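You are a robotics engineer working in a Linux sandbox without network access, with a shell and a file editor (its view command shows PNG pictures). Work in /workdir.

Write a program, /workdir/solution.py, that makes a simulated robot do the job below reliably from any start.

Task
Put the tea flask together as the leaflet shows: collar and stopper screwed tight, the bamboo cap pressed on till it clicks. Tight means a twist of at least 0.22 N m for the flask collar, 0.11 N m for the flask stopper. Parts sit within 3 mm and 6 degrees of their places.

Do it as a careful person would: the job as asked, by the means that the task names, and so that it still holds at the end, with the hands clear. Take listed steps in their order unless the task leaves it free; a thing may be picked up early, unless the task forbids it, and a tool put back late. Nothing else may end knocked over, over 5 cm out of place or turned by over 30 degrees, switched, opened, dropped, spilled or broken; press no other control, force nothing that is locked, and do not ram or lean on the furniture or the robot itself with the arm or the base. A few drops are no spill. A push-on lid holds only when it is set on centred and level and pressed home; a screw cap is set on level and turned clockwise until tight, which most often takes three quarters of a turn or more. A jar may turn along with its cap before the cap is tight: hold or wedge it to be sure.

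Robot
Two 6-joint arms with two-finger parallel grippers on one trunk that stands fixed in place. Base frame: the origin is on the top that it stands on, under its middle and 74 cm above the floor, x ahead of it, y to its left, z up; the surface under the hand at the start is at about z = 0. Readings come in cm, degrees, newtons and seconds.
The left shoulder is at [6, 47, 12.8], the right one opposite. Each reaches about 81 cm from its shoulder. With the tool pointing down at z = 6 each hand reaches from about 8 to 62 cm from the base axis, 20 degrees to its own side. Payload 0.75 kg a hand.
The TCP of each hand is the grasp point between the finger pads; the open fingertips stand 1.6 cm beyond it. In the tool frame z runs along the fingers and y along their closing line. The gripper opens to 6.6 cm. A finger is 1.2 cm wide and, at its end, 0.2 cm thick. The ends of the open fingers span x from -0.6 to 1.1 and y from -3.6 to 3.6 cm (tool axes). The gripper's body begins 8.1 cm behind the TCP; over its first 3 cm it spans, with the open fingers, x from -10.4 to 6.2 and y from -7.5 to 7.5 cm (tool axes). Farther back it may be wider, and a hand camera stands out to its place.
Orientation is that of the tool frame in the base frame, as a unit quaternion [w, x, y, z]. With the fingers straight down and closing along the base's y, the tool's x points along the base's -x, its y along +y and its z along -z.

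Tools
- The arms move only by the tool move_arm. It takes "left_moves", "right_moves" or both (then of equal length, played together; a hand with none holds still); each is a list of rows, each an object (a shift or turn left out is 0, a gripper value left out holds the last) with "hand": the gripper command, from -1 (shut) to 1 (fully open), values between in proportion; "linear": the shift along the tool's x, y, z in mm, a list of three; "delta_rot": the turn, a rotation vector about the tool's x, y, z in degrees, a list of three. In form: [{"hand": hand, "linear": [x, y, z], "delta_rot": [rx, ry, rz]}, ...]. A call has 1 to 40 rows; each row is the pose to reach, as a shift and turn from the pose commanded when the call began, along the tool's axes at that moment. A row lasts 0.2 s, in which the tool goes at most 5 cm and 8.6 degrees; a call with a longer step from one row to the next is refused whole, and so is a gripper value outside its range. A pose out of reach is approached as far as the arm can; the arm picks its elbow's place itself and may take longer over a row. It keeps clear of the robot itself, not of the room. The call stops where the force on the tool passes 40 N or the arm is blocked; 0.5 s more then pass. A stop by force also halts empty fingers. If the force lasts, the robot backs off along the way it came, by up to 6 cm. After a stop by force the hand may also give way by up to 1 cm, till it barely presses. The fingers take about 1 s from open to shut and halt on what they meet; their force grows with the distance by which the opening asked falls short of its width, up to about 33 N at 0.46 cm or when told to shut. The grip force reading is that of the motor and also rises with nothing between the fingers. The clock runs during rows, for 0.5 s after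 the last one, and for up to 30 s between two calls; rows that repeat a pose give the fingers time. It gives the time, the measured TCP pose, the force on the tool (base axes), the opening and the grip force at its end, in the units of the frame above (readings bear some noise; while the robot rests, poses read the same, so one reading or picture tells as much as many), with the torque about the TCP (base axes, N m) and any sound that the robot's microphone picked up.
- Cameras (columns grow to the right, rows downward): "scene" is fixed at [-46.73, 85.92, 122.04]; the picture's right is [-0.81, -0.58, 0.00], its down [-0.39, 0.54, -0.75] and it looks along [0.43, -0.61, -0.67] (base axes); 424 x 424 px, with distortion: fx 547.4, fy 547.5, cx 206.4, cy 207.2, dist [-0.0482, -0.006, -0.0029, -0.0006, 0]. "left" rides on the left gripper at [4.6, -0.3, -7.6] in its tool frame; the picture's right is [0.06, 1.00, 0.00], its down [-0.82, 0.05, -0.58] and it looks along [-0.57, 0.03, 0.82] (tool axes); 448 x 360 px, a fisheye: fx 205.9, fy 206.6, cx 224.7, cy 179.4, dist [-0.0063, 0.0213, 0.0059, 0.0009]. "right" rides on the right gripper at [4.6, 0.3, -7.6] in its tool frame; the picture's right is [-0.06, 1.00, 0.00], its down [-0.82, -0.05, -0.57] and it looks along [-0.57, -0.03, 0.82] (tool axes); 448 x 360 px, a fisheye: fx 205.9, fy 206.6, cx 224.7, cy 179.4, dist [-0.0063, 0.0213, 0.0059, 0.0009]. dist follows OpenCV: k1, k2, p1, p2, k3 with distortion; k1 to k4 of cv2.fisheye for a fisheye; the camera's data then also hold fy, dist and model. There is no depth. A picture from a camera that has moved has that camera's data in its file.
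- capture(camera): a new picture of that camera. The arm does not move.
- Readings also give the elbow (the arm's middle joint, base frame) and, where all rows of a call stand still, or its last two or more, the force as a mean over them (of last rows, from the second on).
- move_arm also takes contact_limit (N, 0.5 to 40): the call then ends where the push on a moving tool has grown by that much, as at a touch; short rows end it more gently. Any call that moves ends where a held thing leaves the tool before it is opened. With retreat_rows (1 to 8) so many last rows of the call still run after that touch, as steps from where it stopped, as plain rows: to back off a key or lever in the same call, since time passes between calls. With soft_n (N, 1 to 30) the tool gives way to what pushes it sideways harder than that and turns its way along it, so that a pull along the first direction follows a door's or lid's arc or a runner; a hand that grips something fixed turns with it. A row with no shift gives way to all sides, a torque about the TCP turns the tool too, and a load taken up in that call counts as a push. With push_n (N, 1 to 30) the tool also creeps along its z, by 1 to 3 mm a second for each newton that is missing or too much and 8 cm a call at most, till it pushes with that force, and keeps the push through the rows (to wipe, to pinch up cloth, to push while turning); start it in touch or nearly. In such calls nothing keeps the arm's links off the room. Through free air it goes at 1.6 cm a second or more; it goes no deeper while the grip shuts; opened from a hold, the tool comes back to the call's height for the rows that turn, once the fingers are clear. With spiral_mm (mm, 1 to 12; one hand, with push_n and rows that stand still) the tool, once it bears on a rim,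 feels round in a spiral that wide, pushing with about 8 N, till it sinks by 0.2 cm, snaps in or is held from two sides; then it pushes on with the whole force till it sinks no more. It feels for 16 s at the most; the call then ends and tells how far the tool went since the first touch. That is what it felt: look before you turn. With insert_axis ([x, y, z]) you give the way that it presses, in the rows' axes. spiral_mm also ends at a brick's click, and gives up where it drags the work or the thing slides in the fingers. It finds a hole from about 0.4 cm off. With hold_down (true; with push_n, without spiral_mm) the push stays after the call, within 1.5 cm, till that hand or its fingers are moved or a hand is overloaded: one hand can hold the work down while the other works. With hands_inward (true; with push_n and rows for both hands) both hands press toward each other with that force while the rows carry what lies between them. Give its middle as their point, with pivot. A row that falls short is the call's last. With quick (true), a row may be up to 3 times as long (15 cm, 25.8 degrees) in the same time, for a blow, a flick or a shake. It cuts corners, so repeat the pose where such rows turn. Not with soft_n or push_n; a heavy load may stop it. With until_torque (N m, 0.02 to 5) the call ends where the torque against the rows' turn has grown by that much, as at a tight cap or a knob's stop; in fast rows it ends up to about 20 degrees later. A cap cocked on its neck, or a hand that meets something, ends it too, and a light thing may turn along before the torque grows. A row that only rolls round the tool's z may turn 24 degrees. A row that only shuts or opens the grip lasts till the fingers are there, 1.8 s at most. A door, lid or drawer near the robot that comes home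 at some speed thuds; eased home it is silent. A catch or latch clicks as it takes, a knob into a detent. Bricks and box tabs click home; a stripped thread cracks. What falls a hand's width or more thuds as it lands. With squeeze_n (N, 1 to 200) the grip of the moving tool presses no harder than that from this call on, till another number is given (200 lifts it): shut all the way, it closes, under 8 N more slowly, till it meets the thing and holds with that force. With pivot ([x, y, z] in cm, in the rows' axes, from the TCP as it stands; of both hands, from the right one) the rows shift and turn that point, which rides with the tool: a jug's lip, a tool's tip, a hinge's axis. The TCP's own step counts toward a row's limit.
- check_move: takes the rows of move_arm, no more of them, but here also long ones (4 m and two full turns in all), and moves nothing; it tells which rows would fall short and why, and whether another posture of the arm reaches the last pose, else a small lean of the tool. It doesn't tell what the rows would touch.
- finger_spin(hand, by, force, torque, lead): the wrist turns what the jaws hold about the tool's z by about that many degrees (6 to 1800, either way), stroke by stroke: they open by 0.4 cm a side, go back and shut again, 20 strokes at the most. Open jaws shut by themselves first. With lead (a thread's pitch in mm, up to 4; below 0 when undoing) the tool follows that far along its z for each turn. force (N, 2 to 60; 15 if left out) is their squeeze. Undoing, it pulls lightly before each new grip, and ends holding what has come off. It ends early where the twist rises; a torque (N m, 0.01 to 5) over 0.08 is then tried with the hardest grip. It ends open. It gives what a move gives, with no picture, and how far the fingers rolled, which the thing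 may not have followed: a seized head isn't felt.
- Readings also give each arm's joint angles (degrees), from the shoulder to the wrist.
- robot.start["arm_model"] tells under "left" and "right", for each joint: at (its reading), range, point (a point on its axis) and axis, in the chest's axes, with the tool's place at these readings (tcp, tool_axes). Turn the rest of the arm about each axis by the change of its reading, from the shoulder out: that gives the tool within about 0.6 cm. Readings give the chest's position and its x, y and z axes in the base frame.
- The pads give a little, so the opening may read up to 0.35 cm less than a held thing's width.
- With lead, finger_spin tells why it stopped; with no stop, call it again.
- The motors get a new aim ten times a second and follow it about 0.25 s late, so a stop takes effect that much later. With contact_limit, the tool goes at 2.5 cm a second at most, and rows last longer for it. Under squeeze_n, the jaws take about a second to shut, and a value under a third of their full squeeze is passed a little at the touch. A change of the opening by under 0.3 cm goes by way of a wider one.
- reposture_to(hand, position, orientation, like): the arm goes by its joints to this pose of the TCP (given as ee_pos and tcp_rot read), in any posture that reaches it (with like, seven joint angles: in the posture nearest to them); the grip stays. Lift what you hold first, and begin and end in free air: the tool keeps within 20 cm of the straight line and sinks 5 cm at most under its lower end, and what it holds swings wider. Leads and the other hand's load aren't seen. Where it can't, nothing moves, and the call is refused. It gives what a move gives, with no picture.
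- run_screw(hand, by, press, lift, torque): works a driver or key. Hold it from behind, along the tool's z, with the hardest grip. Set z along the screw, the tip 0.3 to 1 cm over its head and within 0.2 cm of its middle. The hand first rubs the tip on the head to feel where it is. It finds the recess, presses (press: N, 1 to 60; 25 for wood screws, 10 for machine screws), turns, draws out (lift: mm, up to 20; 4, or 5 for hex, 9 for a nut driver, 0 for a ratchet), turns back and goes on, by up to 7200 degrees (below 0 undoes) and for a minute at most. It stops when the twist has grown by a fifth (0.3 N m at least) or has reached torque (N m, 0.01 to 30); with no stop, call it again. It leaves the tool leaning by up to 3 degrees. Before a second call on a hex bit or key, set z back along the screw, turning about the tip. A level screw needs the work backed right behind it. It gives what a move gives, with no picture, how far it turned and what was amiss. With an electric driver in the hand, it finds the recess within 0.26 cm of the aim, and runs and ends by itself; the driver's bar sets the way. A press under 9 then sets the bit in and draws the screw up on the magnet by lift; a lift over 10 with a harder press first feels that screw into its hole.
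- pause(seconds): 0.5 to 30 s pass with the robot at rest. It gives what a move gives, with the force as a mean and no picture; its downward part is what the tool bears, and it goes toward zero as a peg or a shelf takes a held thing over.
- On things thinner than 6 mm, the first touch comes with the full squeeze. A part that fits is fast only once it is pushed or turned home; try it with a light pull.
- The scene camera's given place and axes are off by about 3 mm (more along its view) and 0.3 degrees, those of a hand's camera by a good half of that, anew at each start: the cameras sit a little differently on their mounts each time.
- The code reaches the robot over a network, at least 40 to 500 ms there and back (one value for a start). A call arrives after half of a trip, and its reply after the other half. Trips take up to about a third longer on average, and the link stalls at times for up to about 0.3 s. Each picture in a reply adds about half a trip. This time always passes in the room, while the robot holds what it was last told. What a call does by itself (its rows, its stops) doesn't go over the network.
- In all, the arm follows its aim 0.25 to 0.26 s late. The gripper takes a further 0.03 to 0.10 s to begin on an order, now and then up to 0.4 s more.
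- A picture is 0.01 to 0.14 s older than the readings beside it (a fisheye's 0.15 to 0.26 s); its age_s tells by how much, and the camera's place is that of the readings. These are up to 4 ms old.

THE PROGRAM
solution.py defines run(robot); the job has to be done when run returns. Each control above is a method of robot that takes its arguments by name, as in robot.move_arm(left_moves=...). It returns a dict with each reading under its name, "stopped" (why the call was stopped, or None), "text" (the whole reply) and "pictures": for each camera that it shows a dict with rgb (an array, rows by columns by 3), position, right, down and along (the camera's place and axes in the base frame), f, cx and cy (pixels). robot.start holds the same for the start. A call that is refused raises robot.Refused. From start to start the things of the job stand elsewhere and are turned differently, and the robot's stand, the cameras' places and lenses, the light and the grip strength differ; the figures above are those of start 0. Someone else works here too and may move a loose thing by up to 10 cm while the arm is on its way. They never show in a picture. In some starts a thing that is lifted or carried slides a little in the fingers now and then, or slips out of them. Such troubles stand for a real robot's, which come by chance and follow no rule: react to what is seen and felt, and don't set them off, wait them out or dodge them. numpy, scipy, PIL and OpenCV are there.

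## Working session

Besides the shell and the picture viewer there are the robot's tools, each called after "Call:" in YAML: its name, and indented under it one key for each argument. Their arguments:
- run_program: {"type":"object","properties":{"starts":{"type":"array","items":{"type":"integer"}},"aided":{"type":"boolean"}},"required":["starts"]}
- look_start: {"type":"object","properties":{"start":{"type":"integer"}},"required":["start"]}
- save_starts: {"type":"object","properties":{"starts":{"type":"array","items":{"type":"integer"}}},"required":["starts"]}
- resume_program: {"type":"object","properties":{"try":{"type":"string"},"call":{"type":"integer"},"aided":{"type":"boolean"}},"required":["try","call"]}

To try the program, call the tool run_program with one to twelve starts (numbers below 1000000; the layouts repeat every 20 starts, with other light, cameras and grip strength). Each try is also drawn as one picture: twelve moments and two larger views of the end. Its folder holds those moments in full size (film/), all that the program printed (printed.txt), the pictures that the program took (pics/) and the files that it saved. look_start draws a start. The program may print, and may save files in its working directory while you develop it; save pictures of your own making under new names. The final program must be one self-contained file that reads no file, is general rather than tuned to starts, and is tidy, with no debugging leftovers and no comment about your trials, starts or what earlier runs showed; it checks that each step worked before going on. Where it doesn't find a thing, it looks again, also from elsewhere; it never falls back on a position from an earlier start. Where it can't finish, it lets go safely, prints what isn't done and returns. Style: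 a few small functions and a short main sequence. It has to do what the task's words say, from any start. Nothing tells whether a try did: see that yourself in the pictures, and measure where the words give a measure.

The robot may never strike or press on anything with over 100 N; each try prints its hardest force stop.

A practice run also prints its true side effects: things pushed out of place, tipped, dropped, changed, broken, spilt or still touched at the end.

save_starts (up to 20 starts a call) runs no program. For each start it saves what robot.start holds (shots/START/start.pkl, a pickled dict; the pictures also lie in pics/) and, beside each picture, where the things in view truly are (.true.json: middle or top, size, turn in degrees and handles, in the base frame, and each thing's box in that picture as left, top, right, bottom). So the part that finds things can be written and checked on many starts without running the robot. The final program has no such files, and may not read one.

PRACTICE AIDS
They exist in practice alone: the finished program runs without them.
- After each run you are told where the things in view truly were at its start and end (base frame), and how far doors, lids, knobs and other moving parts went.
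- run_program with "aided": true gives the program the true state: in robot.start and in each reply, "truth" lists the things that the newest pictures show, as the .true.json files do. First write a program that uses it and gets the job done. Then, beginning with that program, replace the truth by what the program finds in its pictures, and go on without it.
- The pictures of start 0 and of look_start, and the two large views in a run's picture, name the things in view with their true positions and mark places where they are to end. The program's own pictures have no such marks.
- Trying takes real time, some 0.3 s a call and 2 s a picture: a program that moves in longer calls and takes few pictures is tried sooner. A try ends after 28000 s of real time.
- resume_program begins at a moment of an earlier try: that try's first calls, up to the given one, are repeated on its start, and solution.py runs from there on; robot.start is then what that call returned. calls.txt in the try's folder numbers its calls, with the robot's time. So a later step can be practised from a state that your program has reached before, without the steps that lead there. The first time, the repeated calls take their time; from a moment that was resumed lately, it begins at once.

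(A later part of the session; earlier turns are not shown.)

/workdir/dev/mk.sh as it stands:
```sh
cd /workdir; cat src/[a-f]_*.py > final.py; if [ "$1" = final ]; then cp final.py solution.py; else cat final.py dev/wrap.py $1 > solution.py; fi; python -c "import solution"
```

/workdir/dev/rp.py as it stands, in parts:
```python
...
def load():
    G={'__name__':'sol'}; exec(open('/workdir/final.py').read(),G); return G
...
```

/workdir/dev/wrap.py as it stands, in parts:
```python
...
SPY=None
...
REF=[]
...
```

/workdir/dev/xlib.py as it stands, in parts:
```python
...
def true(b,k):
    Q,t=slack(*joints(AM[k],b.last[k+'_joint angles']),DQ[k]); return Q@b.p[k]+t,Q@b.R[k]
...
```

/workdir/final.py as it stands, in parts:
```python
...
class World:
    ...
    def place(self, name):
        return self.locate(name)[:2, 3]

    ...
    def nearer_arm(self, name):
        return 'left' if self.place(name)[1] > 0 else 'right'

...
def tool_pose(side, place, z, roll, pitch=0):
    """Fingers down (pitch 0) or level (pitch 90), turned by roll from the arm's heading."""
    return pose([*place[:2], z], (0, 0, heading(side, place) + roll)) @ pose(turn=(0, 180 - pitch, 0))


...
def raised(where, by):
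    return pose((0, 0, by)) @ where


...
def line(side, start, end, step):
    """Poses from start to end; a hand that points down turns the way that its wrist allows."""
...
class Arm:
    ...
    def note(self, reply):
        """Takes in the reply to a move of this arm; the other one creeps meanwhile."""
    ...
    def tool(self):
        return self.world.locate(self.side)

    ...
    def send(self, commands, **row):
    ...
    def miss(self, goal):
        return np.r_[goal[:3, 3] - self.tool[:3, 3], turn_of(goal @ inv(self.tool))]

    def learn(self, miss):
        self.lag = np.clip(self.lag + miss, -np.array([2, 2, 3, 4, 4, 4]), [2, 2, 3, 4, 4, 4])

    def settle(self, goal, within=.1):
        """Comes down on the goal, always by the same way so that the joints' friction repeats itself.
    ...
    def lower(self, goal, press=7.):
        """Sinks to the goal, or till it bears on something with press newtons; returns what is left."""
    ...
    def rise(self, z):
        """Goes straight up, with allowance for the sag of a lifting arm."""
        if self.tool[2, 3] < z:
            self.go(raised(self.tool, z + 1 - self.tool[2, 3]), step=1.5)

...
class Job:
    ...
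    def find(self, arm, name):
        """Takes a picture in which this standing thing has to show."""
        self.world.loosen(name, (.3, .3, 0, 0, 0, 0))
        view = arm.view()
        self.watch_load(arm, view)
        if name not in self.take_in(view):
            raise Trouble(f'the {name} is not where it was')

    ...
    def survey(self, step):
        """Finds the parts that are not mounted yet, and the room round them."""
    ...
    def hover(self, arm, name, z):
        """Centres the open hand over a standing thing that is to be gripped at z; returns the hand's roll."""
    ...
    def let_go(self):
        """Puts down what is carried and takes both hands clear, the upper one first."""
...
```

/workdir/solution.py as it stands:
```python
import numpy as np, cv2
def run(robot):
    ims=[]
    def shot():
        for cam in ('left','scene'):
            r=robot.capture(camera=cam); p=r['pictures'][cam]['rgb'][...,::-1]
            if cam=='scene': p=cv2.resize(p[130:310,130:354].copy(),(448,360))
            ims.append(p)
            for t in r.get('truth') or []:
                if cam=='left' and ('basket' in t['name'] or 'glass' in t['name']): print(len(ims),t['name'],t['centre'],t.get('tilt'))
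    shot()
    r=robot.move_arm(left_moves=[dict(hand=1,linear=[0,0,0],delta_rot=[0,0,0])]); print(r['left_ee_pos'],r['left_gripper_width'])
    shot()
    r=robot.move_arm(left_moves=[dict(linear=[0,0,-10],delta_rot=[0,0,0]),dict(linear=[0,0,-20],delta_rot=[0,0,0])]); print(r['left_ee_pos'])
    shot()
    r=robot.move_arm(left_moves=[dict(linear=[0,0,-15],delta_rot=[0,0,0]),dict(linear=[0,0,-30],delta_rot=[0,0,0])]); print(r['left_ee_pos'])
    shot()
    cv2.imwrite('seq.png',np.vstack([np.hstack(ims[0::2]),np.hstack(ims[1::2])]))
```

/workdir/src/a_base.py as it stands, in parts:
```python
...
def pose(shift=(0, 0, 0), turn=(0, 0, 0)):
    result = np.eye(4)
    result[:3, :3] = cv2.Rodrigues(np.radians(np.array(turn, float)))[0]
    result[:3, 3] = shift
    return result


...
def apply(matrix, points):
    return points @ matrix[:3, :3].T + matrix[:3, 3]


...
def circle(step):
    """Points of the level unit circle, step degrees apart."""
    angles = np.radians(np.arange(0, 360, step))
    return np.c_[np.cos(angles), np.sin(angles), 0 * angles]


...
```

Call:
resume_program:
  try: "043_start408"
  call: 115
  aided: true

```text
start 408: the program ran to its end; ended at 201 s after 11 calls; force stops 0; side effects: none; picture: runs/044_start408/film.png
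truly, at the start (base frame, cm): glass flask middle [22.1, -7.1, 6.0], turned -67.0 degrees; grip sleeve middle [24.5, 24.6, 2.8], turned 29.0 degrees; leaf basket middle [25.5, 9.7, 2.7], turned 160.0 degrees; flask collar middle [39.0, 4.7, 1.5], turned 80.0 degrees; flask stopper middle [27.6, -20.1, 1.2], turned -104.0 degrees; bamboo flask cap middle [36.5, -8.1, 1.7], turned -62.0 degrees; tea flask leaflet middle [55.1, 10.5, 13.3], turned -88.0 degrees
truly, at the end (base frame, cm): glass flask middle [18.2, -2.8, 6.0], turned -63.0 degrees; grip sleeve middle [18.2, -2.9, 3.8], turned 4.0 degrees; leaf basket middle [17.2, -3.0, 13.6], turned 149.0 degrees; flask collar middle [39.0, 4.7, 1.5], turned 80.0 degrees; flask stopper middle [27.6, -20.1, 1.2], turned -104.0 degrees; bamboo flask cap middle [36.5, -8.1, 1.7], turned -62.0 degrees; tea flask leaflet middle [55.1, 10.5, 13.3], turned -88.0 degrees
1 glass flask [18.2, -2.8, 6.0] 0
1 leaf basket [18.2, -2.8, 11.6] 1
[17.32, -3.61, 14.02] 6.57
3 glass flask [18.6, -2.9, 6.2] 4
3 leaf basket [19.1, -3.0, 11.9] 9
[17.26, -3.42, 15.55]
5 glass flask [18.2, -2.8, 6.0] 0
5 leaf basket [18.8, -2.7, 13.8] 16
[17.32, -3.24, 18.95]
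7 glass flask [18.2, -2.8, 6.0] 0
7 leaf basket [17.2, -3.0, 13.6] 35
```

View /workdir/dev/v406.png

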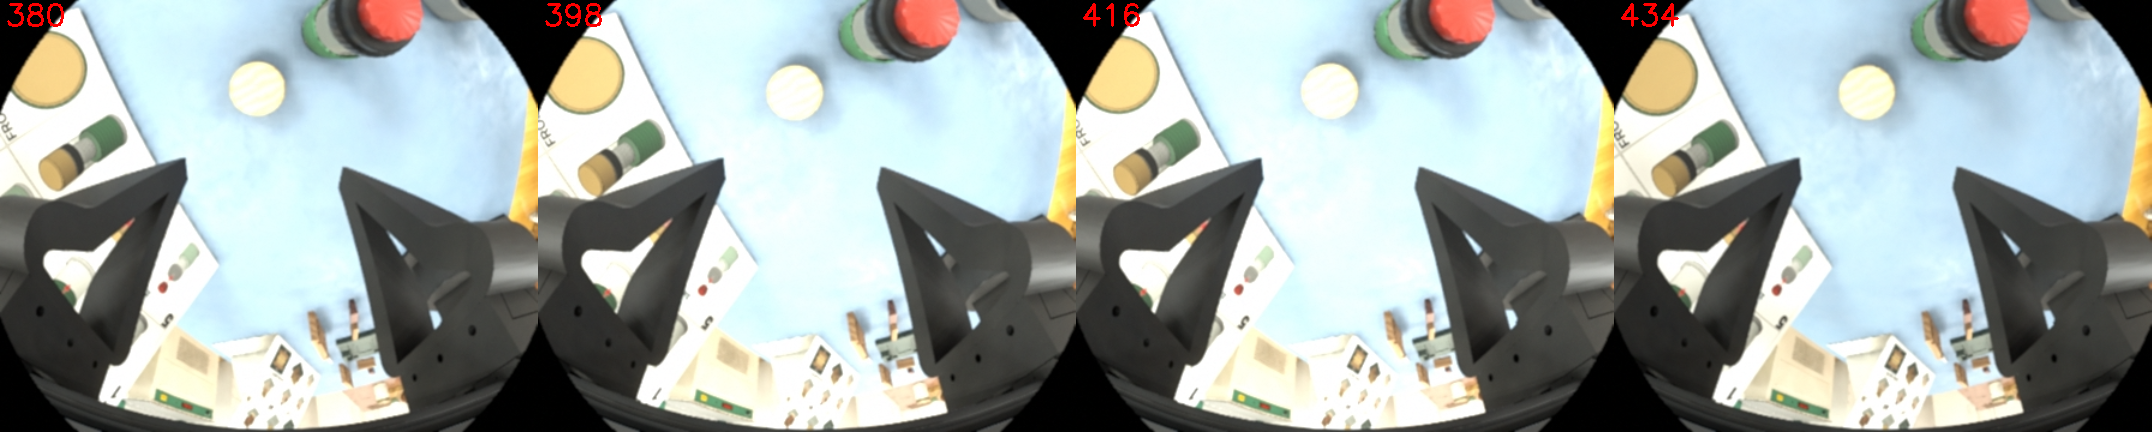

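```bash
cd /workdir && ls runs/044_start408; cp runs/044_start408/seq.png dev/seq408.png 2>/dev/null || find runs/044_start408 -name "seq*"
```

```text
calls.txt
film
film.png
pics
printed.txt
seq.png
solution.py
```

View /workdir/dev/seq408.png

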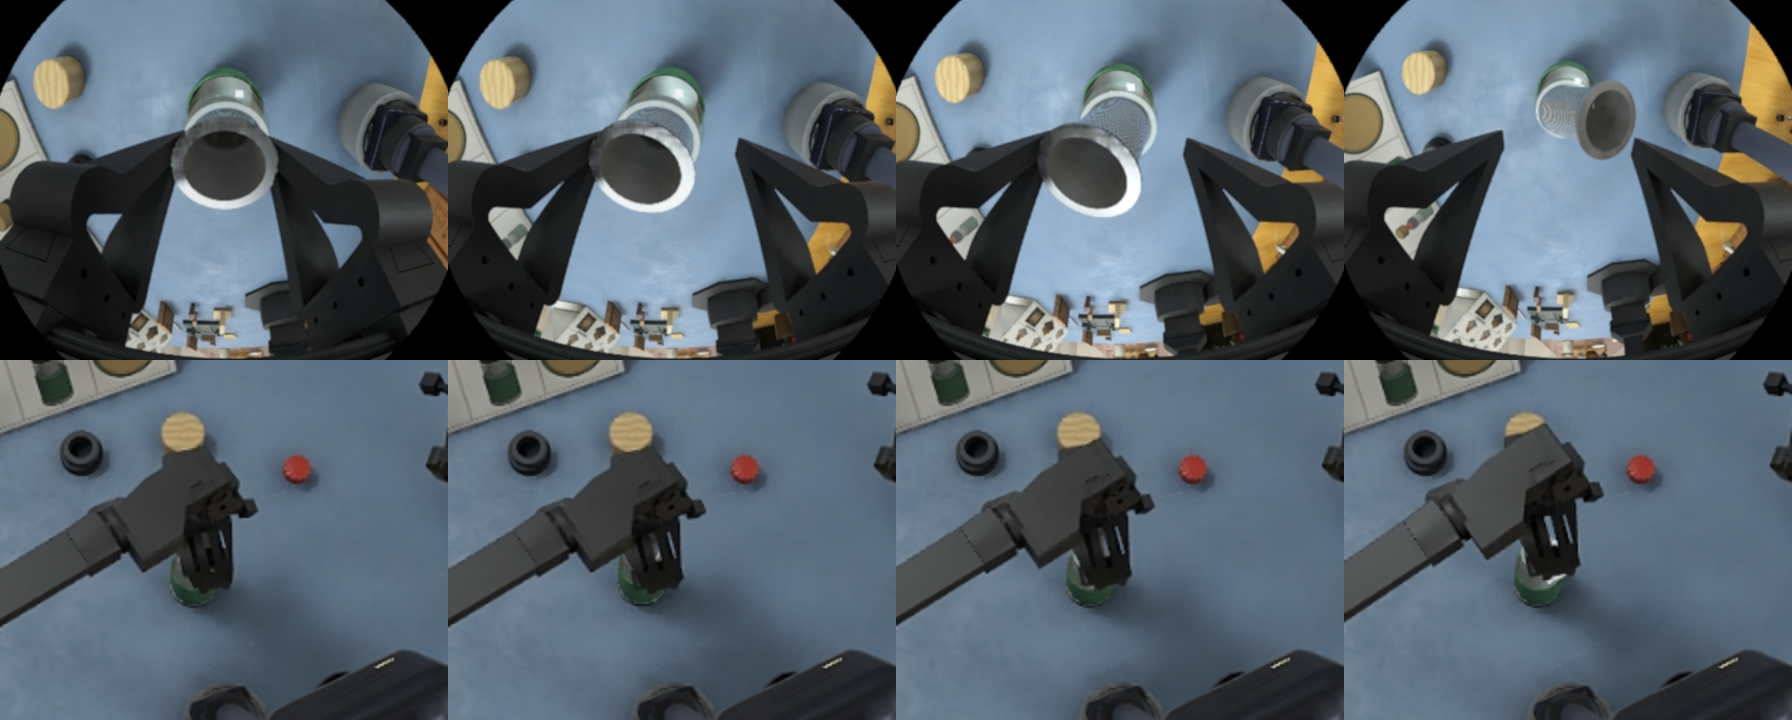

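```bash
cd /workdir && python - <<'E'
import json,glob
f=glob.glob('shots/*/pics/*left*.true.json')[0]
d=json.load(open(f))
for t in (d if isinstance(d,list) else d.get('things',d)):
    if 'basket' in str(t.get('name')): print(t)
E
grep -h "grip . [34]\.[0-9]* .* [45]\.[0-9 ]*\]" runs/0{24,26,28,43}_*/trace.txt | awk '{print $4,$NF}' | tr -d ']' | sort -k2 -n | tr '\n' ';'; cat dev/h_rim.py
```

```text
{'name': 'leaf basket', 'centre': [29.2, -26.5, 2.7], 'size': [4.5, 4.5, 5.4], 'yaw': -71.0, 'tilt': 0, 'foot_top_z': [0.0, 5.4], 'box': [-2, 40, 51, 93]}
3.87 ;3.88 ;3.91 ;3.98 ;4.01 ;4.08 ;3.87 4.78;3.93 4.92;3.96 4.96;3.91 4.99;3.99 5.01;3.91 5.03;4.0 5.03;4.0 5.03;4.0 5.03;3.98 5.04;4.02 5.04;3.88 5.05;4.0 5.05;3.93 5.06;4.01 5.06;4.09 5.07;3.89 5.09;3.94 5.09;4.08 5.11;3.96 5.12;3.89 5.13;4.04 5.13;3.91 5.14;3.95 5.14;3.97 5.14;3.98 5.14;3.97 5.15;4.03 5.15;4.03 5.15;4.05 5.15;4.0 5.16;4.05 5.16;4.05 5.16;3.89 5.18;4.07 5.19;4.04 5.22;3.93 5.23;3.99 5.23;4.03 5.23;4.07 5.24;4.02 5.25;4.09 5.26;
# ======== harness: the hand drifts aside as threaded parts are lowered ========
import random
def tru(n):
    t,f=SPY.T[n],SPY.T['flask']; return 'off',np.round(np.array(t['centre'][:2])-f['centre'][:2],1),'z',t['centre'][2],'tilt',t['tilt']
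_lower=Arm.lower; DID={}
def lower(a,goal,*k):
    n=a.load
    if n not in THREADS or goal[2,3]<10: return _lower(a,goal,*k)
    DID[n]=DID.get(n,0)+1
    rng=random.Random(SPY.start['left_ee_pos'][0]+len(n)); t=rng.uniform(0,6.28); d=rng.uniform(.3,.45)*np.array([np.cos(t),np.sin(t),0])
    d=d*(1 if DID[n]==1 else .6)
    a.send([pose(d)@a.command])
    r=_lower(a,pose(d)@goal,*k); print(n,DID[n],'left %.2f'%(r-1.5),*tru(n)); return r
Arm.lower=lower
_sc=Job.screw
def screw(s,arm,name):
    try: _sc(s,arm,name)
    finally: print('  screwed',name,s.turned[name])
Job.screw=screw
```

```bash
cd /workdir && cat > dev/h_snag.py <<'E'
# ======== harness: does the basket stay on a finger? ========
def real_run(robot):
    job=Job(robot); job.survey('sleeve'); w=job.world
    arm=job.arms[w.nearer_arm('basket')]; side=arm.side
    roll=job.hover(arm,'basket',5.2)
    def row(h,**k):
        r=robot.move_arm(**{side+'_moves':[dict(hand=h,linear=[0,0,0],delta_rot=[0,0,0])]},**k); arm.note(r); return r
    for sq in (200,16,10,6):
        out=[]
        for z in np.arange(4.4,5.9,.15):
            arm.settle(tool_pose(side,w.place('basket'),7.7,roll),.15); job.find(arm,'basket')
            p0=np.array(SPY.T['basket']['centre'])
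            arm.lower(tool_pose(side,w.place('basket'),z,roll))
            r=row(-1,squeeze_n=sq); w0=arm.width; zz=arm.tool[2,3]
            r=robot.pause(seconds=8); arm.note(r); w1=arm.width
            robot.capture(camera=side); p1=np.array(SPY.T['basket']['centre'])
            row(1); robot.capture(camera=side); t=SPY.T['basket']; d=norm(np.array(t['centre'])-p1)
            out.append('%.2f:%.2f/%.2f%s'%(zz,w0,w1,' SNAG%.1f t%s'%(d,t['tilt']) if d>.25 or t['tilt']>2 else ''))
            if t['tilt']>40: print(sq,*out); return
            arm.rise(7.5)
        print(sq,*out)
E
sh dev/mk.sh dev/h_snag.py
```

```text
(no output)
```

Call:
run_program:
  starts: [408,1,2]
  aided: true

```text
start 408: the program ran to its end; ended at 188 s after 105 calls; force stops 0; side effects: none; picture: runs/045_start408/film.png
truly, at the start (base frame, cm): glass flask middle [22.1, -7.1, 6.0], turned -67.0 degrees; grip sleeve middle [24.5, 24.6, 2.8], turned 29.0 degrees; leaf basket middle [25.5, 9.7, 2.7], turned 160.0 degrees; flask collar middle [39.0, 4.7, 1.5], turned 80.0 degrees; flask stopper middle [27.6, -20.1, 1.2], turned -104.0 degrees; bamboo flask cap middle [36.5, -8.1, 1.7], turned -62.0 degrees; tea flask leaflet middle [55.1, 10.5, 13.3], turned -88.0 degrees
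truly, at the end (base frame, cm): glass flask middle [22.1, -7.1, 6.0], turned -67.0 degrees; grip sleeve middle [24.5, 24.6, 2.8], turned 29.0 degrees; leaf basket middle [25.7, 10.3, 2.0], turned 110.0 degrees; flask collar middle [39.0, 4.7, 1.5], turned 80.0 degrees; flask stopper middle [27.6, -20.1, 1.2], turned -104.0 degrees; bamboo flask cap middle [36.5, -8.1, 1.7], turned -62.0 degrees; tea flask leaflet middle [55.1, 10.5, 13.3], turned -88.0 degrees; dark wedge middle [31.2, 51.0, 1.9], turned -100.0 degrees
105 Traceback (most recent call last):
  File "solution.py", line 1201, in run
    try: real_run(SPY)
         ~~~~~~~~^^^^^
  File "solution.py", line 1217, in real_run
    arm.settle(tool_pose(side,w.place('basket'),7.7,roll),.15); job.find(arm,'basket')
                                                                ~~~~~~~~^^^^^^^^^^^^^^
  File "solution.py", line 755, in find
    raise Trouble(f'the {name} is not where it was')
<run_path>.Trouble: the basket is not where it was

real 111

start 1: the program ran to its end; ended at 46 s after 23 calls; force stops 0; side effects: none; picture: runs/045_start1/film.png
truly, at the start (base frame, cm): glass flask middle [19.3, -14.1, 6.0], turned -177.0 degrees; grip sleeve middle [24.1, -4.1, 2.8], turned 118.0 degrees; leaf basket middle [31.7, -27.6, 2.7], turned 70.0 degrees; flask collar middle [13.1, 16.9, 1.5], turned -177.0 degrees; flask stopper middle [15.5, -6.0, 1.2], turned 22.0 degrees; bamboo flask cap middle [33.3, 13.0, 1.7], turned 157.0 degrees; long mould wall middle [40.0, 50.5, 3.6], turned -93.0 degrees; dark wedge middle [31.2, 46.0, 1.9], turned -100.0 degrees; short mould wall middle [32.0, 55.0, 1.8], turned -10.0 degrees; press block middle [23.0, 52.0, 3.1], turned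 -96.0 degrees; brick mould leaflet middle [59.4, 71.0, 13.3], turned -90.0 degrees; iron mould bed middle [31.0, 71.0, 1.9], turned -90.0 degrees; steel lock bar middle [42.5, 73.0, 0.5], turned -2.0 degrees
truly, at the end (base frame, cm): glass flask middle [19.3, -14.1, 6.0], turned -177.0 degrees; grip sleeve middle [24.1, -4.1, 2.8], turned 118.0 degrees; leaf basket middle [32.6, -33.3, 2.7], turned 75.0 degrees; flask collar middle [13.1, 16.9, 1.5], turned -177.0 degrees; flask stopper middle [15.5, -6.0, 1.2], turned 22.0 degrees; bamboo flask cap middle [33.3, 13.0, 1.7], turned 157.0 degrees; tea flask leaflet middle [55.8, -8.2, 13.3], turned -93.0 degrees; dark wedge middle [31.2, 46.0, 1.9], turned -100.0 degrees; press block middle [23.0, 52.0, 3.1], turned -96.0 degrees; short mould wall middle [32.0, 55.0, 1.8], turned -10.0 degrees; long mould wall middle [40.0, 50.5, 3.6], turned -93.0 degrees
23 Traceback (most recent call last):
  File "solution.py", line 1201, in run
    try: real_run(SPY)
         ~~~~~~~~^^^^^
  File "solution.py", line 1211, in real_run
    roll=job.hover(arm,'basket',5.2)
  File "solution.py", line 851, in hover
    self.find(arm, name)
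    ~~~~~~~~~^^^^^^^^^^^
  File "solution.py", line 755, in find
    raise Trouble(f'the {name} is not where it was')
<run_path>.Trouble: the basket is not where it was

real 37

start 2: the program ran to its end; ended at 1134 s after 621 calls; force stops 0; side effects: none; picture: runs/045_start2/film.png
truly, at the start (base frame, cm): glass flask middle [23.8, 8.4, 6.0], turned 57.0 degrees; grip sleeve middle [7.0, 15.4, 2.8], turned 31.0 degrees; leaf basket middle [35.6, -3.9, 2.7], turned -149.0 degrees; flask collar middle [40.0, 22.9, 1.5], turned -157.0 degrees; flask stopper middle [23.1, -17.1, 1.2], turned -137.0 degrees; bamboo flask cap middle [26.2, -4.1, 1.7], turned 166.0 degrees; tea flask leaflet middle [56.0, -6.2, 13.3], turned -94.0 degrees; dark wedge middle [31.2, 46.0, 1.9], turned -100.0 degrees
truly, at the end (base frame, cm): glass flask middle [23.8, 8.4, 6.0], turned 57.0 degrees; grip sleeve middle [7.0, 15.4, 2.8], turned 31.0 degrees; leaf basket middle [37.3, -5.2, 2.7], turned -163.0 degrees; flask collar middle [40.0, 22.9, 1.5], turned -157.0 degrees; flask stopper middle [23.1, -17.1, 1.2], turned -137.0 degrees; bamboo flask cap middle [26.2, -4.1, 1.7], turned 166.0 degrees; tea flask leaflet middle [56.0, -6.2, 13.3], turned -94.0 degrees; dark wedge middle [31.2, 46.0, 1.9], turned -100.0 degrees; press block middle [23.0, 52.0, 3.1], turned -96.0 degrees; short mould wall middle [32.0, 55.0, 1.8], turned -10.0 degrees; long mould wall middle [40.0, 50.5, 3.6], turned -93.0 degrees
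200 4.20:3.76/3.75 4.54:3.87/3.87 4.59:3.88/3.88 4.70:3.90/3.90 4.92:3.99/3.99 5.16:4.01/4.01 5.28:4.03/4.03 5.28:4.07/4.07 5.56:4.16/4.13 5.80:4.31/4.31
16 4.23:3.81/3.81 4.44:3.88/3.88 4.43:3.87/3.87 4.59:3.92/3.89 4.69:3.91/3.91 4.86:3.97/3.98 5.20:4.04/4.04 5.30:4.08/4.08 5.50:4.14/4.14 5.69:4.22/4.22
10 3.92:3.81/3.81 4.21:3.83/3.83 4.42:3.88/3.88 4.47:3.89/3.88 4.75:3.93/3.91 4.68:3.88/3.88 5.13:4.01/4.00 5.50:4.07/4.07 5.51:4.07/4.07 5.63:4.08/4.08
6 4.10:3.80/3.80 4.12:3.79/3.79 4.45:3.85/3.85 4.63:3.88/3.88 4.76:3.94/3.94 5.02:3.93/3.93 5.07:3.97/3.97 5.17:4.00/4.00 5.27:4.01/4.01 5.36:4.03/4.03
real 695
```

```bash
cd /workdir/dev && python - <<'E'
import pickle,numpy as np
L,_=pickle.load(open('../runs/045_start408/log.pkl','rb'))
for i,c in enumerate(L):
    if i<22: continue
    r=c['r']; t=[t for t in r.get('truth') or [] if 'basket' in t['name']]
    h=c['k'].get('left_moves',[{}])[-1].get('hand')
    if c['name']=='capture' or h: print(i,c['name'][:4],h,r.get('left_ee_pos'),r.get('left_gripper_width'),r.get('left_grasp_force'),(t[0]['centre'],t[0]['tilt']) if t else '')
E
```

```text
23 capt None None None None ([25.5, 9.7, 2.7], 0)
25 capt None None None None ([25.5, 9.7, 2.7], 0)
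32 move -1 [24.84, 8.81, 4.09] 3.61 32.2 ([25.5, 9.6, 2.7], 1)
34 capt None None None None ([25.5, 9.7, 2.7], 1)
35 move 1 [24.84, 8.83, 4.05] 6.59 0.2 ([25.5, 9.7, 2.7], 0)
36 capt None None None None ([25.5, 9.7, 2.7], 0)
39 capt None None None None ([25.5, 9.7, 2.7], 0)
46 move -1 [25.08, 8.72, 4.32] 3.78 32.1 ([25.7, 9.7, 2.7], 0)
48 capt None None None None ([25.7, 9.7, 2.7], 0)
49 move 1 [25.04, 8.76, 4.28] 6.58 0.1 ([25.7, 9.7, 2.7], 0)
50 capt None None None None ([25.7, 9.7, 2.7], 0)
53 capt None None None None ([25.7, 9.7, 2.7], 0)
59 move -1 [24.99, 8.98, 4.55] 3.76 31.7 ([25.6, 9.8, 2.7], 0)
61 capt None None None None ([25.6, 9.7, 2.7], 0)
62 move 1 [25.0, 8.96, 4.53] 6.55 0.1 ([25.7, 9.7, 2.7], 0)
63 capt None None None None ([25.7, 9.7, 2.7], 0)
66 capt None None None None ([25.7, 9.7, 2.7], 0)
72 move -1 [25.22, 8.78, 4.77] 3.91 32.0 ([25.8, 9.7, 2.7], 0)
74 capt None None None None ([25.8, 9.7, 2.7], 0)
75 move 1 [25.19, 8.79, 4.74] 6.62 0.1 ([25.8, 9.7, 2.7], 0)
76 capt None None None None ([25.8, 9.7, 2.7], 0)
79 capt None None None None ([25.8, 9.7, 2.7], 0)
85 move -1 [25.26, 8.75, 4.66] 3.86 31.9 ([25.9, 9.7, 2.7], 0)
87 capt None None None None ([25.9, 9.8, 2.7], 0)
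88 move 1 [25.16, 8.81, 4.65] 6.58 0.1 ([25.8, 9.7, 2.7], 0)
89 capt None None None None ([25.8, 9.7, 2.7], 0)
92 capt None None None None ([25.8, 9.7, 2.7], 0)
98 move -1 [25.23, 8.71, 5.0] 3.9 32.0 ([25.8, 9.7, 2.7], 0)
100 capt None None None None ([25.8, 9.7, 2.7], 0)
101 move 1 [25.24, 8.71, 4.99] 6.61 0.0 ([24.6, 9.6, 2.7], 0)
102 capt None None None None ([24.6, 9.6, 2.7], 0)
105 capt None None None None ([25.7, 10.3, 2.0], 85)
```

```bash
cd /workdir && cat > dev/h_snag.py <<'E'
# ======== harness: does the basket stay on a finger? ========
import random, json
def real_run(robot):
    job=Job(robot); w=job.world
    for _ in range(3):
        try:
            job.survey('sleeve'); arm=job.arms[w.nearer_arm('basket')]; side=arm.side
            roll=job.hover(arm,'basket',4.); break
        except Trouble as e: job.let_go()
    rng=random.Random(SPY.start['left_ee_pos'][0]); out=[]
    bas=lambda:np.array(SPY.T['basket']['centre'])
    off=w.place('basket')-bas()[:2]
    arm.lower(tool_pose(side,w.place('basket'),6.2,roll))
    zs=np.r_[np.arange(6.3,3.7,-.04),np.arange(3.7,6.3,.04)]
    for z in zs:
        g=tool_pose(side,bas()[:2]+off,z,roll+rng.uniform(-8,8)-8*np.sign(roll))@pose((rng.uniform(-.15,.15),0,0))
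        m=arm.miss(g); arm.learn(m*(.4,.4,0,0,0,0))
        arm.send(line(side,arm.command,pose(np.clip(m[:3]*.7,-.3,.3))@arm.command@pose(turn=(0,0,-m[5])),1))
        arm.send([arm.command],hand=-1); w0=arm.width; zz=arm.tool[2,3]; p1=bas()
        xo=apply(inv(arm.tool),np.r_[p1[:2]+off,5.2])[0]
        arm.send([arm.command],hand=.7); d=norm(bas()-p1); rec=[round(zz,2),w0,round(xo,2),round(d,2)]
        if d>.35:
            y=np.sign((bas()-p1)@arm.tool[:3,1]); p2=bas()
            arm.send([raised(arm.command,-.5),raised(arm.command,-1.)]); dz=arm.tool[2,3]-zz; p3=bas()
            arm.send([arm.command],hand=1); rec+=[int(y),round(dz,2),round(norm(bas()-p3),2)]
            print('snag',rec,'tilt',SPY.T['basket']['tilt'])
            arm.send([raised(arm.command,.5),raised(arm.command,1.)])
        out.append([float(x) for x in rec])
        if SPY.T['basket']['tilt']>30: print('fell'); break
    json.dump(out,open('snag.json','w')); print(side,len(out)); SPY.log[1:]=[]; REF[:]=[]
E
sh dev/mk.sh dev/h_snag.py
```

```text
(no output)
```

Call:
run_program:
  starts: [408,8,2,4,0,9]
  aided: true

```text
start 408: the program ran to its end; ended at 574 s after 439 calls; force stops 0; side effects: none; picture: runs/046_start408/film.png
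truly, at the start (base frame, cm): glass flask middle [22.1, -7.1, 6.0], turned -67.0 degrees; grip sleeve middle [24.5, 24.6, 2.8], turned 29.0 degrees; leaf basket middle [25.5, 9.7, 2.7], turned 160.0 degrees; flask collar middle [39.0, 4.7, 1.5], turned 80.0 degrees; flask stopper middle [27.6, -20.1, 1.2], turned -104.0 degrees; bamboo flask cap middle [36.5, -8.1, 1.7], turned -62.0 degrees; tea flask leaflet middle [55.1, 10.5, 13.3], turned -88.0 degrees
truly, at the end (base frame, cm): glass flask middle [22.1, -7.1, 6.0], turned -67.0 degrees; grip sleeve middle [24.5, 24.6, 2.8], turned 29.0 degrees; leaf basket middle [32.0, 8.6, 2.7], turned 166.0 degrees; flask collar middle [39.0, 4.7, 1.5], turned 80.0 degrees; flask stopper middle [27.6, -20.1, 1.2], turned -104.0 degrees; bamboo flask cap middle [36.5, -8.1, 1.7], turned -62.0 degrees; tea flask leaflet middle [55.1, 10.5, 13.3], turned -88.0 degrees; dark wedge middle [31.2, 51.0, 1.9], turned -100.0 degrees
snag [np.float64(6.17), 4.07, np.float64(0.08), np.float64(0.73), 1, np.float64(-0.69), np.float64(0.0)] tilt 0
snag [np.float64(6.18), 4.1, np.float64(0.05), np.float64(0.8), 1, np.float64(-0.29), np.float64(0.0)] tilt 0
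snag [np.float64(6.27), 4.15, np.float64(0.04), np.float64(0.7), -1, np.float64(-0.21), np.float64(0.0)] tilt 0
snag [np.float64(6.17), 4.09, np.float64(-0.11), np.float64(0.7), 1, np.float64(-0.61), np.float64(0.0)] tilt 0
snag [np.float64(5.16), 3.87, np.float64(0.02), np.float64(0.51), 1, np.float64(-0.46), np.float64(0.0)] tilt 0
snag [np.float64(5.17), 3.88, np.float64(-0.07), np.float64(0.81), 1, np.float64(-0.16), np.float64(0.0)] tilt 0
snag [np.float64(6.22), 4.13, np.float64(0.08), np.float64(0.6), -1, np.float64(-0.45), np.float64(0.0)] tilt 0
left 130
real 280

start 8: the program ran to its end; ended at 522 s after 434 calls; force stops 0; side effects: none; picture: runs/046_start8/film.png
truly, at the start (base frame, cm): glass flask middle [22.1, -7.1, 6.0], turned -67.0 degrees; grip sleeve middle [24.5, 24.6, 2.8], turned 29.0 degrees; leaf basket middle [25.5, 9.7, 2.7], turned 160.0 degrees; flask collar middle [39.0, 4.7, 1.5], turned 80.0 degrees; flask stopper middle [27.6, -20.1, 1.2], turned -104.0 degrees; bamboo flask cap middle [36.5, -8.1, 1.7], turned -61.0 degrees; tea flask leaflet middle [55.1, 10.5, 13.3], turned -88.0 degrees
truly, at the end (base frame, cm): glass flask middle [22.1, -7.1, 6.0], turned -67.0 degrees; grip sleeve middle [24.5, 24.6, 2.8], turned 29.0 degrees; leaf basket middle [27.1, 8.7, 2.7], turned 161.0 degrees; flask collar middle [39.0, 4.7, 1.5], turned 80.0 degrees; flask stopper middle [27.6, -20.1, 1.2], turned -104.0 degrees; bamboo flask cap middle [36.5, -8.1, 1.7], turned -61.0 degrees; tea flask leaflet middle [55.1, 10.5, 13.3], turned -88.0 degrees; dark wedge middle [31.1, 51.0, 1.9], turned -100.0 degrees
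snag [np.float64(6.08), 4.08, np.float64(0.11), np.float64(0.61), 1, np.float64(-0.6), np.float64(0.0)] tilt 0
snag [np.float64(6.06), 4.07, np.float64(0.03), np.float64(0.6), 1, np.float64(-0.24), np.float64(0.0)] tilt 0
snag [np.float64(5.33), 3.89, np.float64(0.07), np.float64(1.01), -1, np.float64(-0.28), np.float64(0.22)] tilt 0
snag [np.float64(5.12), 3.9, np.float64(-0.1), np.float64(0.71), -1, np.float64(-0.6), np.float64(0.0)] tilt 0
snag [np.float64(6.11), 4.11, np.float64(0.09), np.float64(0.61), 1, np.float64(-0.22), np.float64(0.0)] tilt 0
snag [np.float64(6.19), 4.21, np.float64(0.0), np.float64(0.61), -1, np.float64(-0.25), np.float64(0.0)] tilt 0
left 130
real 258

start 2: the program ran to its end; ended at 652 s after 451 calls; force stops 0; side effects: none; picture: runs/046_start2/film.png
truly, at the start (base frame, cm): glass flask middle [23.8, 8.4, 6.0], turned 57.0 degrees; grip sleeve middle [7.0, 15.4, 2.8], turned 31.0 degrees; leaf basket middle [35.6, -3.9, 2.7], turned -149.0 degrees; flask collar middle [40.0, 22.9, 1.5], turned -157.0 degrees; flask stopper middle [23.1, -17.1, 1.2], turned -137.0 degrees; bamboo flask cap middle [26.2, -4.1, 1.7], turned 166.0 degrees; tea flask leaflet middle [56.0, -6.2, 13.3], turned -94.0 degrees; dark wedge middle [31.2, 46.0, 1.9], turned -100.0 degrees
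truly, at the end (base frame, cm): glass flask middle [23.8, 8.4, 6.0], turned 57.0 degrees; grip sleeve middle [7.0, 15.4, 2.8], turned 31.0 degrees; leaf basket middle [38.3, -6.0, 2.7], turned -166.0 degrees; flask collar middle [40.0, 22.9, 1.5], turned -157.0 degrees; flask stopper middle [23.1, -17.1, 1.2], turned -137.0 degrees; bamboo flask cap middle [26.2, -4.1, 1.7], turned 166.0 degrees; tea flask leaflet middle [56.0, -6.2, 13.3], turned -94.0 degrees; dark wedge middle [31.2, 46.0, 1.9], turned -100.0 degrees; press block middle [23.0, 52.0, 3.1], turned -96.0 degrees; short mould wall middle [32.0, 55.0, 1.8], turned -10.0 degrees; long mould wall middle [40.0, 50.5, 3.6], turned -93.0 degrees
snag [np.float64(5.78), 4.19, np.float64(0.02), np.float64(0.58), -1, np.float64(-0.24), np.float64(0.0)] tilt 0
snag [np.float64(4.11), 3.58, np.float64(0.08), np.float64(0.37), -1, np.float64(-0.46), np.float64(0.0)] tilt 0
snag [np.float64(3.84), 3.49, np.float64(0.03), np.float64(0.37), -1, np.float64(-0.33), np.float64(0.0)] tilt 0
snag [np.float64(4.88), 3.88, np.float64(-0.02), np.float64(0.88), -1, np.float64(-0.53), np.float64(0.0)] tilt 0
snag [np.float64(4.8), 3.88, np.float64(0.14), np.float64(0.85), 1, np.float64(-0.37), np.float64(0.0)] tilt 0
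snag [np.float64(4.76), 3.92, np.float64(-0.05), np.float64(0.82), -1, np.float64(-0.29), np.float64(0.0)] tilt 0
right 130
real 326

start 4: the program ran to its end; ended at 643 s after 426 calls; force stops 0; side effects: none; picture: runs/046_start4/film.png
truly, at the start (base frame, cm): glass flask middle [16.7, 16.6, 6.0], turned -119.0 degrees; grip sleeve middle [22.7, 6.8, 2.8], turned -92.0 degrees; leaf basket middle [31.6, -6.9, 2.7], turned 133.0 degrees; flask collar middle [41.5, 26.2, 1.5], turned 175.0 degrees; flask stopper middle [31.6, 4.9, 1.2], turned -98.0 degrees; bamboo flask cap middle [21.0, -8.9, 1.7], turned -104.0 degrees; long mould wall middle [40.0, 50.5, 3.6], turned -93.0 degrees; dark wedge middle [31.2, 46.0, 1.9], turned -100.0 degrees; short mould wall middle [32.0, 55.0, 1.8], turned -10.0 degrees; press block middle [23.0, 52.0, 3.1], turned -96.0 degrees; iron mould bed middle [31.0, 71.0, 1.9], turned -90.0 degrees; brick mould leaflet middle [59.4, 71.0, 13.3], turned -90.0 degrees; steel lock bar middle [42.5, 73.0, 0.5], turned -2.0 degrees
truly, at the end (base frame, cm): glass flask middle [16.7, 16.6, 6.0], turned -119.0 degrees; grip sleeve middle [22.7, 6.8, 2.8], turned -92.0 degrees; leaf basket middle [30.2, -4.4, 2.7], turned 140.0 degrees; flask collar middle [41.5, 26.2, 1.5], turned 175.0 degrees; flask stopper middle [31.6, 4.9, 1.2], turned -98.0 degrees; bamboo flask cap middle [21.0, -8.9, 1.7], turned -104.0 degrees; tea flask leaflet middle [53.0, -13.7, 13.3], turned -72.0 degrees; dark wedge middle [31.2, 46.0, 1.9], turned -100.0 degrees; press block middle [23.0, 52.0, 3.1], turned -96.0 degrees; short mould wall middle [32.0, 55.0, 1.8], turned -10.0 degrees; long mould wall middle [40.0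, 50.5, 3.6], turned -93.0 degrees
snag [np.float64(5.78), 4.12, np.float64(-0.17), np.float64(0.64), -1, np.float64(-0.67), np.float64(0.0)] tilt 0
snag [np.float64(5.76), 4.1, np.float64(0.01), np.float64(0.37), 1, np.float64(-0.26), np.float64(0.0)] tilt 0
right 130
real 316

start 0: the program ran to its end; ended at 686 s after 458 calls; force stops 0; side effects: none; picture: runs/046_start0/film.png
truly, at the start (base frame, cm): glass flask middle [21.0, 9.6, 6.0], turned 135.0 degrees; grip sleeve middle [17.0, -2.9, 2.8], turned 36.0 degrees; leaf basket middle [27.7, -7.0, 2.7], turned 118.0 degrees; flask collar middle [38.7, 8.4, 1.5], turned -30.0 degrees; flask stopper middle [32.6, -18.0, 1.2], turned 54.0 degrees; bamboo flask cap middle [14.5, -17.3, 1.7], turned -179.0 degrees; tea flask leaflet middle [48.2, -22.8, 13.3], turned -94.0 degrees; dark wedge middle [31.2, 26.0, 1.9], turned -100.0 degrees; press block middle [23.0, 32.0, 3.1], turned -96.0 degrees; long mould wall middle [40.0, 30.5, 3.6], turned -93.0 degrees; short mould wall middle [32.0, 35.0, 1.8], turned -10.0 degrees
truly, at the end (base frame, cm): glass flask middle [21.0, 9.6, 6.0], turned 135.0 degrees; grip sleeve middle [17.0, -2.9, 2.8], turned 36.0 degrees; leaf basket middle [25.3, -5.1, 2.7], turned 114.0 degrees; flask collar middle [38.7, 8.4, 1.5], turned -30.0 degrees; flask stopper middle [32.6, -18.0, 1.2], turned 54.0 degrees; bamboo flask cap middle [14.5, -17.3, 1.7], turned -179.0 degrees; tea flask leaflet middle [48.2, -22.8, 13.3], turned -94.0 degrees; press block middle [23.0, 32.0, 3.1], turned -96.0 degrees; dark wedge middle [31.2, 26.0, 1.9], turned -100.0 degrees; short mould wall middle [32.0, 35.0, 1.8], turned -10.0 degrees; long mould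 wall middle [40.0, 30.5, 3.6], turned -93.0 degrees; iron mould bed middle [31.0, 51.0, 1.9], turned -90.0 degrees
snag [np.float64(5.91), 4.05, np.float64(0.15), np.float64(0.7), 1, np.float64(-0.27), np.float64(0.0)] tilt 0
snag [np.float64(6.0), 4.12, np.float64(0.01), np.float64(0.45), 1, np.float64(-0.31), np.float64(0.0)] tilt 0
snag [np.float64(4.93), 3.87, np.float64(-0.01), np.float64(0.51), 1, np.float64(-0.42), np.float64(0.0)] tilt 0
snag [np.float64(4.91), 3.88, np.float64(0.13), np.float64(0.91), 1, np.float64(-0.15), np.float64(0.0)] tilt 0
snag [np.float64(4.99), 3.92, np.float64(-0.04), np.float64(0.8), -1, np.float64(-0.31), np.float64(0.0)] tilt 0
snag [np.float64(5.99), 4.18, np.float64(0.09), np.float64(0.5), -1, np.float64(-0.17), np.float64(0.0)] tilt 0
right 130
real 330

start 9: the program ran to its end; ended at 555 s after 433 calls; force stops 0; side effects: none; picture: runs/046_start9/film.png
truly, at the start (base frame, cm): glass flask middle [7.8, -14.6, 6.0], turned 47.0 degrees; grip sleeve middle [20.5, -9.6, 2.8], turned -49.0 degrees; leaf basket middle [34.1, -6.6, 2.7], turned 1.0 degrees; flask collar middle [18.1, 12.4, 1.5], turned 82.0 degrees; flask stopper middle [19.6, 1.5, 1.2], turned 58.0 degrees; bamboo flask cap middle [32.8, 13.5, 1.7], turned -1.0 degrees; long mould wall middle [40.0, 50.5, 3.6], turned -93.0 degrees; dark wedge middle [31.2, 46.0, 1.9], turned -100.0 degrees; short mould wall middle [32.0, 55.0, 1.8], turned -10.0 degrees; press block middle [23.0, 52.0, 3.1], turned -96.0 degrees; brick mould leaflet middle [59.4, 71.0, 13.3], turned -90.0 degrees; iron mould bed middle [31.0, 71.0, 1.9], turned -90.0 degrees; steel lock bar middle [42.5, 73.0, 0.5], turned -2.0 degrees; tea flask leaflet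 middle [56.8, 10.1, 13.3], turned -84.0 degrees
truly, at the end (base frame, cm): glass flask middle [7.8, -14.6, 6.0], turned 47.0 degrees; grip sleeve middle [20.5, -9.6, 2.8], turned -49.0 degrees; leaf basket middle [34.6, -6.5, 2.7], turned 4.0 degrees; flask collar middle [18.1, 12.4, 1.5], turned 82.0 degrees; flask stopper middle [19.6, 1.5, 1.2], turned 58.0 degrees; bamboo flask cap middle [32.8, 13.5, 1.7], turned -1.0 degrees; tea flask leaflet middle [56.8, 10.1, 13.3], turned -84.0 degrees; dark wedge middle [31.2, 46.0, 1.9], turned -100.0 degrees; press block middle [23.0, 52.0, 3.1], turned -96.0 degrees; short mould wall middle [32.0, 55.0, 1.8], turned -10.0 degrees; long mould wall middle [40.0, 50.5, 3.6], turned -93.0 degrees
snag [np.float64(5.68), 4.19, np.float64(0.07), np.float64(0.67), 1, np.float64(-0.44), np.float64(0.0)] tilt 0
snag [np.float64(4.69), 3.9, np.float64(0.04), np.float64(0.63), 1, np.float64(-0.49), np.float64(0.0)] tilt 0
snag [np.float64(4.63), 3.89, np.float64(0.18), np.float64(0.68), 1, np.float64(-0.17), np.float64(0.0)] tilt 0
snag [np.float64(4.68), 3.88, np.float64(-0.03), np.float64(0.45), 1, np.float64(-0.1), np.float64(0.0)] tilt 0
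snag [np.float64(5.71), 4.18, np.float64(0.16), np.float64(0.64), -1, np.float64(-0.2), np.float64(0.0)] tilt 0
right 130
real 277
```

```bash
cd /workdir/dev && python - <<'E'
import json,glob,numpy as np,cv2
im=np.full((800,1500,3),255,np.uint8)
for k,d in enumerate(sorted(glob.glob('../runs/046_*'))):
    D=json.load(open(d+'/snag.json')); ox,oy=(k%3)*500,(k//3)*400
    P=lambda z,w:(int(ox+20+(z-3.4)*150),int(oy+390-(w-3.3)*320))
    for w in np.arange(3.4,4.41,.1): cv2.line(im,P(3.4,w),P(6.5,w),(220,220,220)); cv2.putText(im,'%.1f'%w,P(3.3,w),0,.35,(0,0,0))
    for z in np.arange(3.5,6.6,.5): cv2.line(im,P(z,3.3),P(z,4.4),(220,220,220)); cv2.putText(im,'%.1f'%z,P(z,3.3),0,.35,(0,0,0))
    for r in D: cv2.circle(im,P(r[0],r[1]),3,(0,0,255) if r[3]>.35 else (0,160,255) if r[3]>.19 else (120,0,0),-1)
    cv2.putText(im,d[8:],(ox+60,oy+20),0,.5,(0,0,0))
cv2.imwrite('snagplot.png',im)
E
```

```text
(no output)
```

View /workdir/dev/snagplot.png

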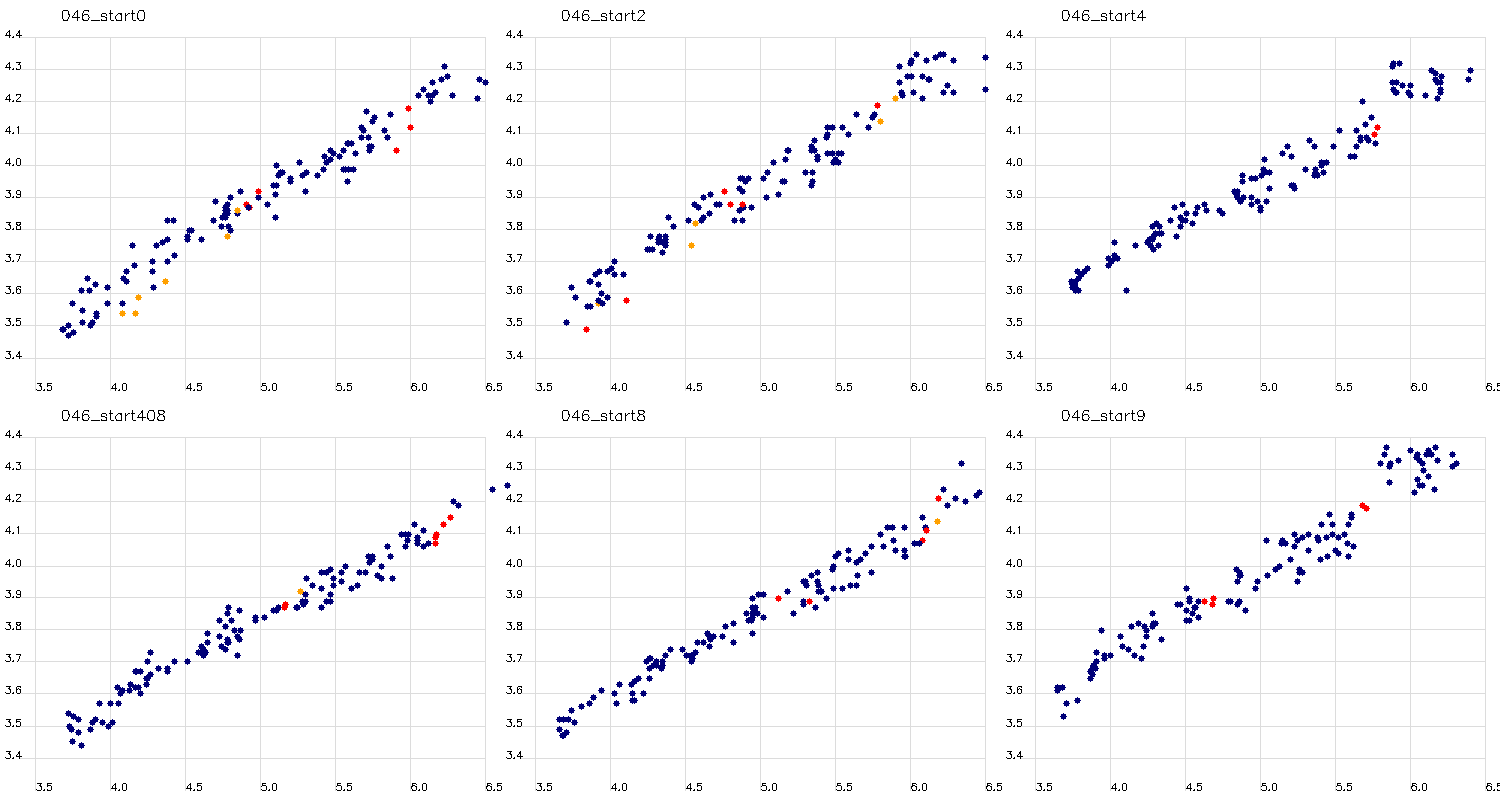

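Call:
save_starts:
  starts: [1000,1001,1002,1003,1004,1005,1006,1007,1008,1009,1010,1011,1012,1013,1014,1015,1016,1017,1018,1019]

```text
shots/1000: start.pkl, pics/000_scene.true.json, pics/000_right.true.json, pics/000_left.true.json
shots/1001: start.pkl, pics/000_scene.true.json, pics/000_right.true.json, pics/000_left.true.json
shots/1002: start.pkl, pics/000_scene.true.json, pics/000_right.true.json, pics/000_left.true.json
shots/1003: start.pkl, pics/000_scene.true.json, pics/000_right.true.json, pics/000_left.true.json
shots/1004: start.pkl, pics/000_scene.true.json, pics/000_right.true.json, pics/000_left.true.json
shots/1005: start.pkl, pics/000_scene.true.json, pics/000_right.true.json, pics/000_left.true.json
shots/1006: start.pkl, pics/000_scene.true.json, pics/000_right.true.json, pics/000_left.true.json
shots/1007: start.pkl, pics/000_scene.true.json, pics/000_right.true.json, pics/000_left.true.json
shots/1008: start.pkl, pics/000_scene.true.json, pics/000_right.true.json, pics/000_left.true.json
shots/1009: start.pkl, pics/000_scene.true.json, pics/000_right.true.json, pics/000_left.true.json
shots/1010: start.pkl, pics/000_scene.true.json, pics/000_right.true.json, pics/000_left.true.json
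shots/1011: start.pkl, pics/000_scene.true.json, pics/000_right.true.json, pics/000_left.true.json
shots/1012: start.pkl, pics/000_scene.true.json, pics/000_right.true.json, pics/000_left.true.json
shots/1013: start.pkl, pics/000_scene.true.json, pics/000_right.true.json, pics/000_left.true.json
shots/1014: start.pkl, pics/000_scene.true.json, pics/000_right.true.json, pics/000_left.true.json
shots/1015: start.pkl, pics/000_scene.true.json, pics/000_right.true.json, pics/000_left.true.json
shots/1016: start.pkl, pics/000_scene.true.json, pics/000_right.true.json, pics/000_left.true.json
shots/1017: start.pkl, pics/000_scene.true.json, pics/000_right.true.json, pics/000_left.true.json
shots/1018: start.pkl, pics/000_scene.true.json, pics/000_right.true.json, pics/000_left.true.json
shots/1019: start.pkl, pics/000_scene.true.json, pics/000_right.true.json, pics/000_left.true.json
```

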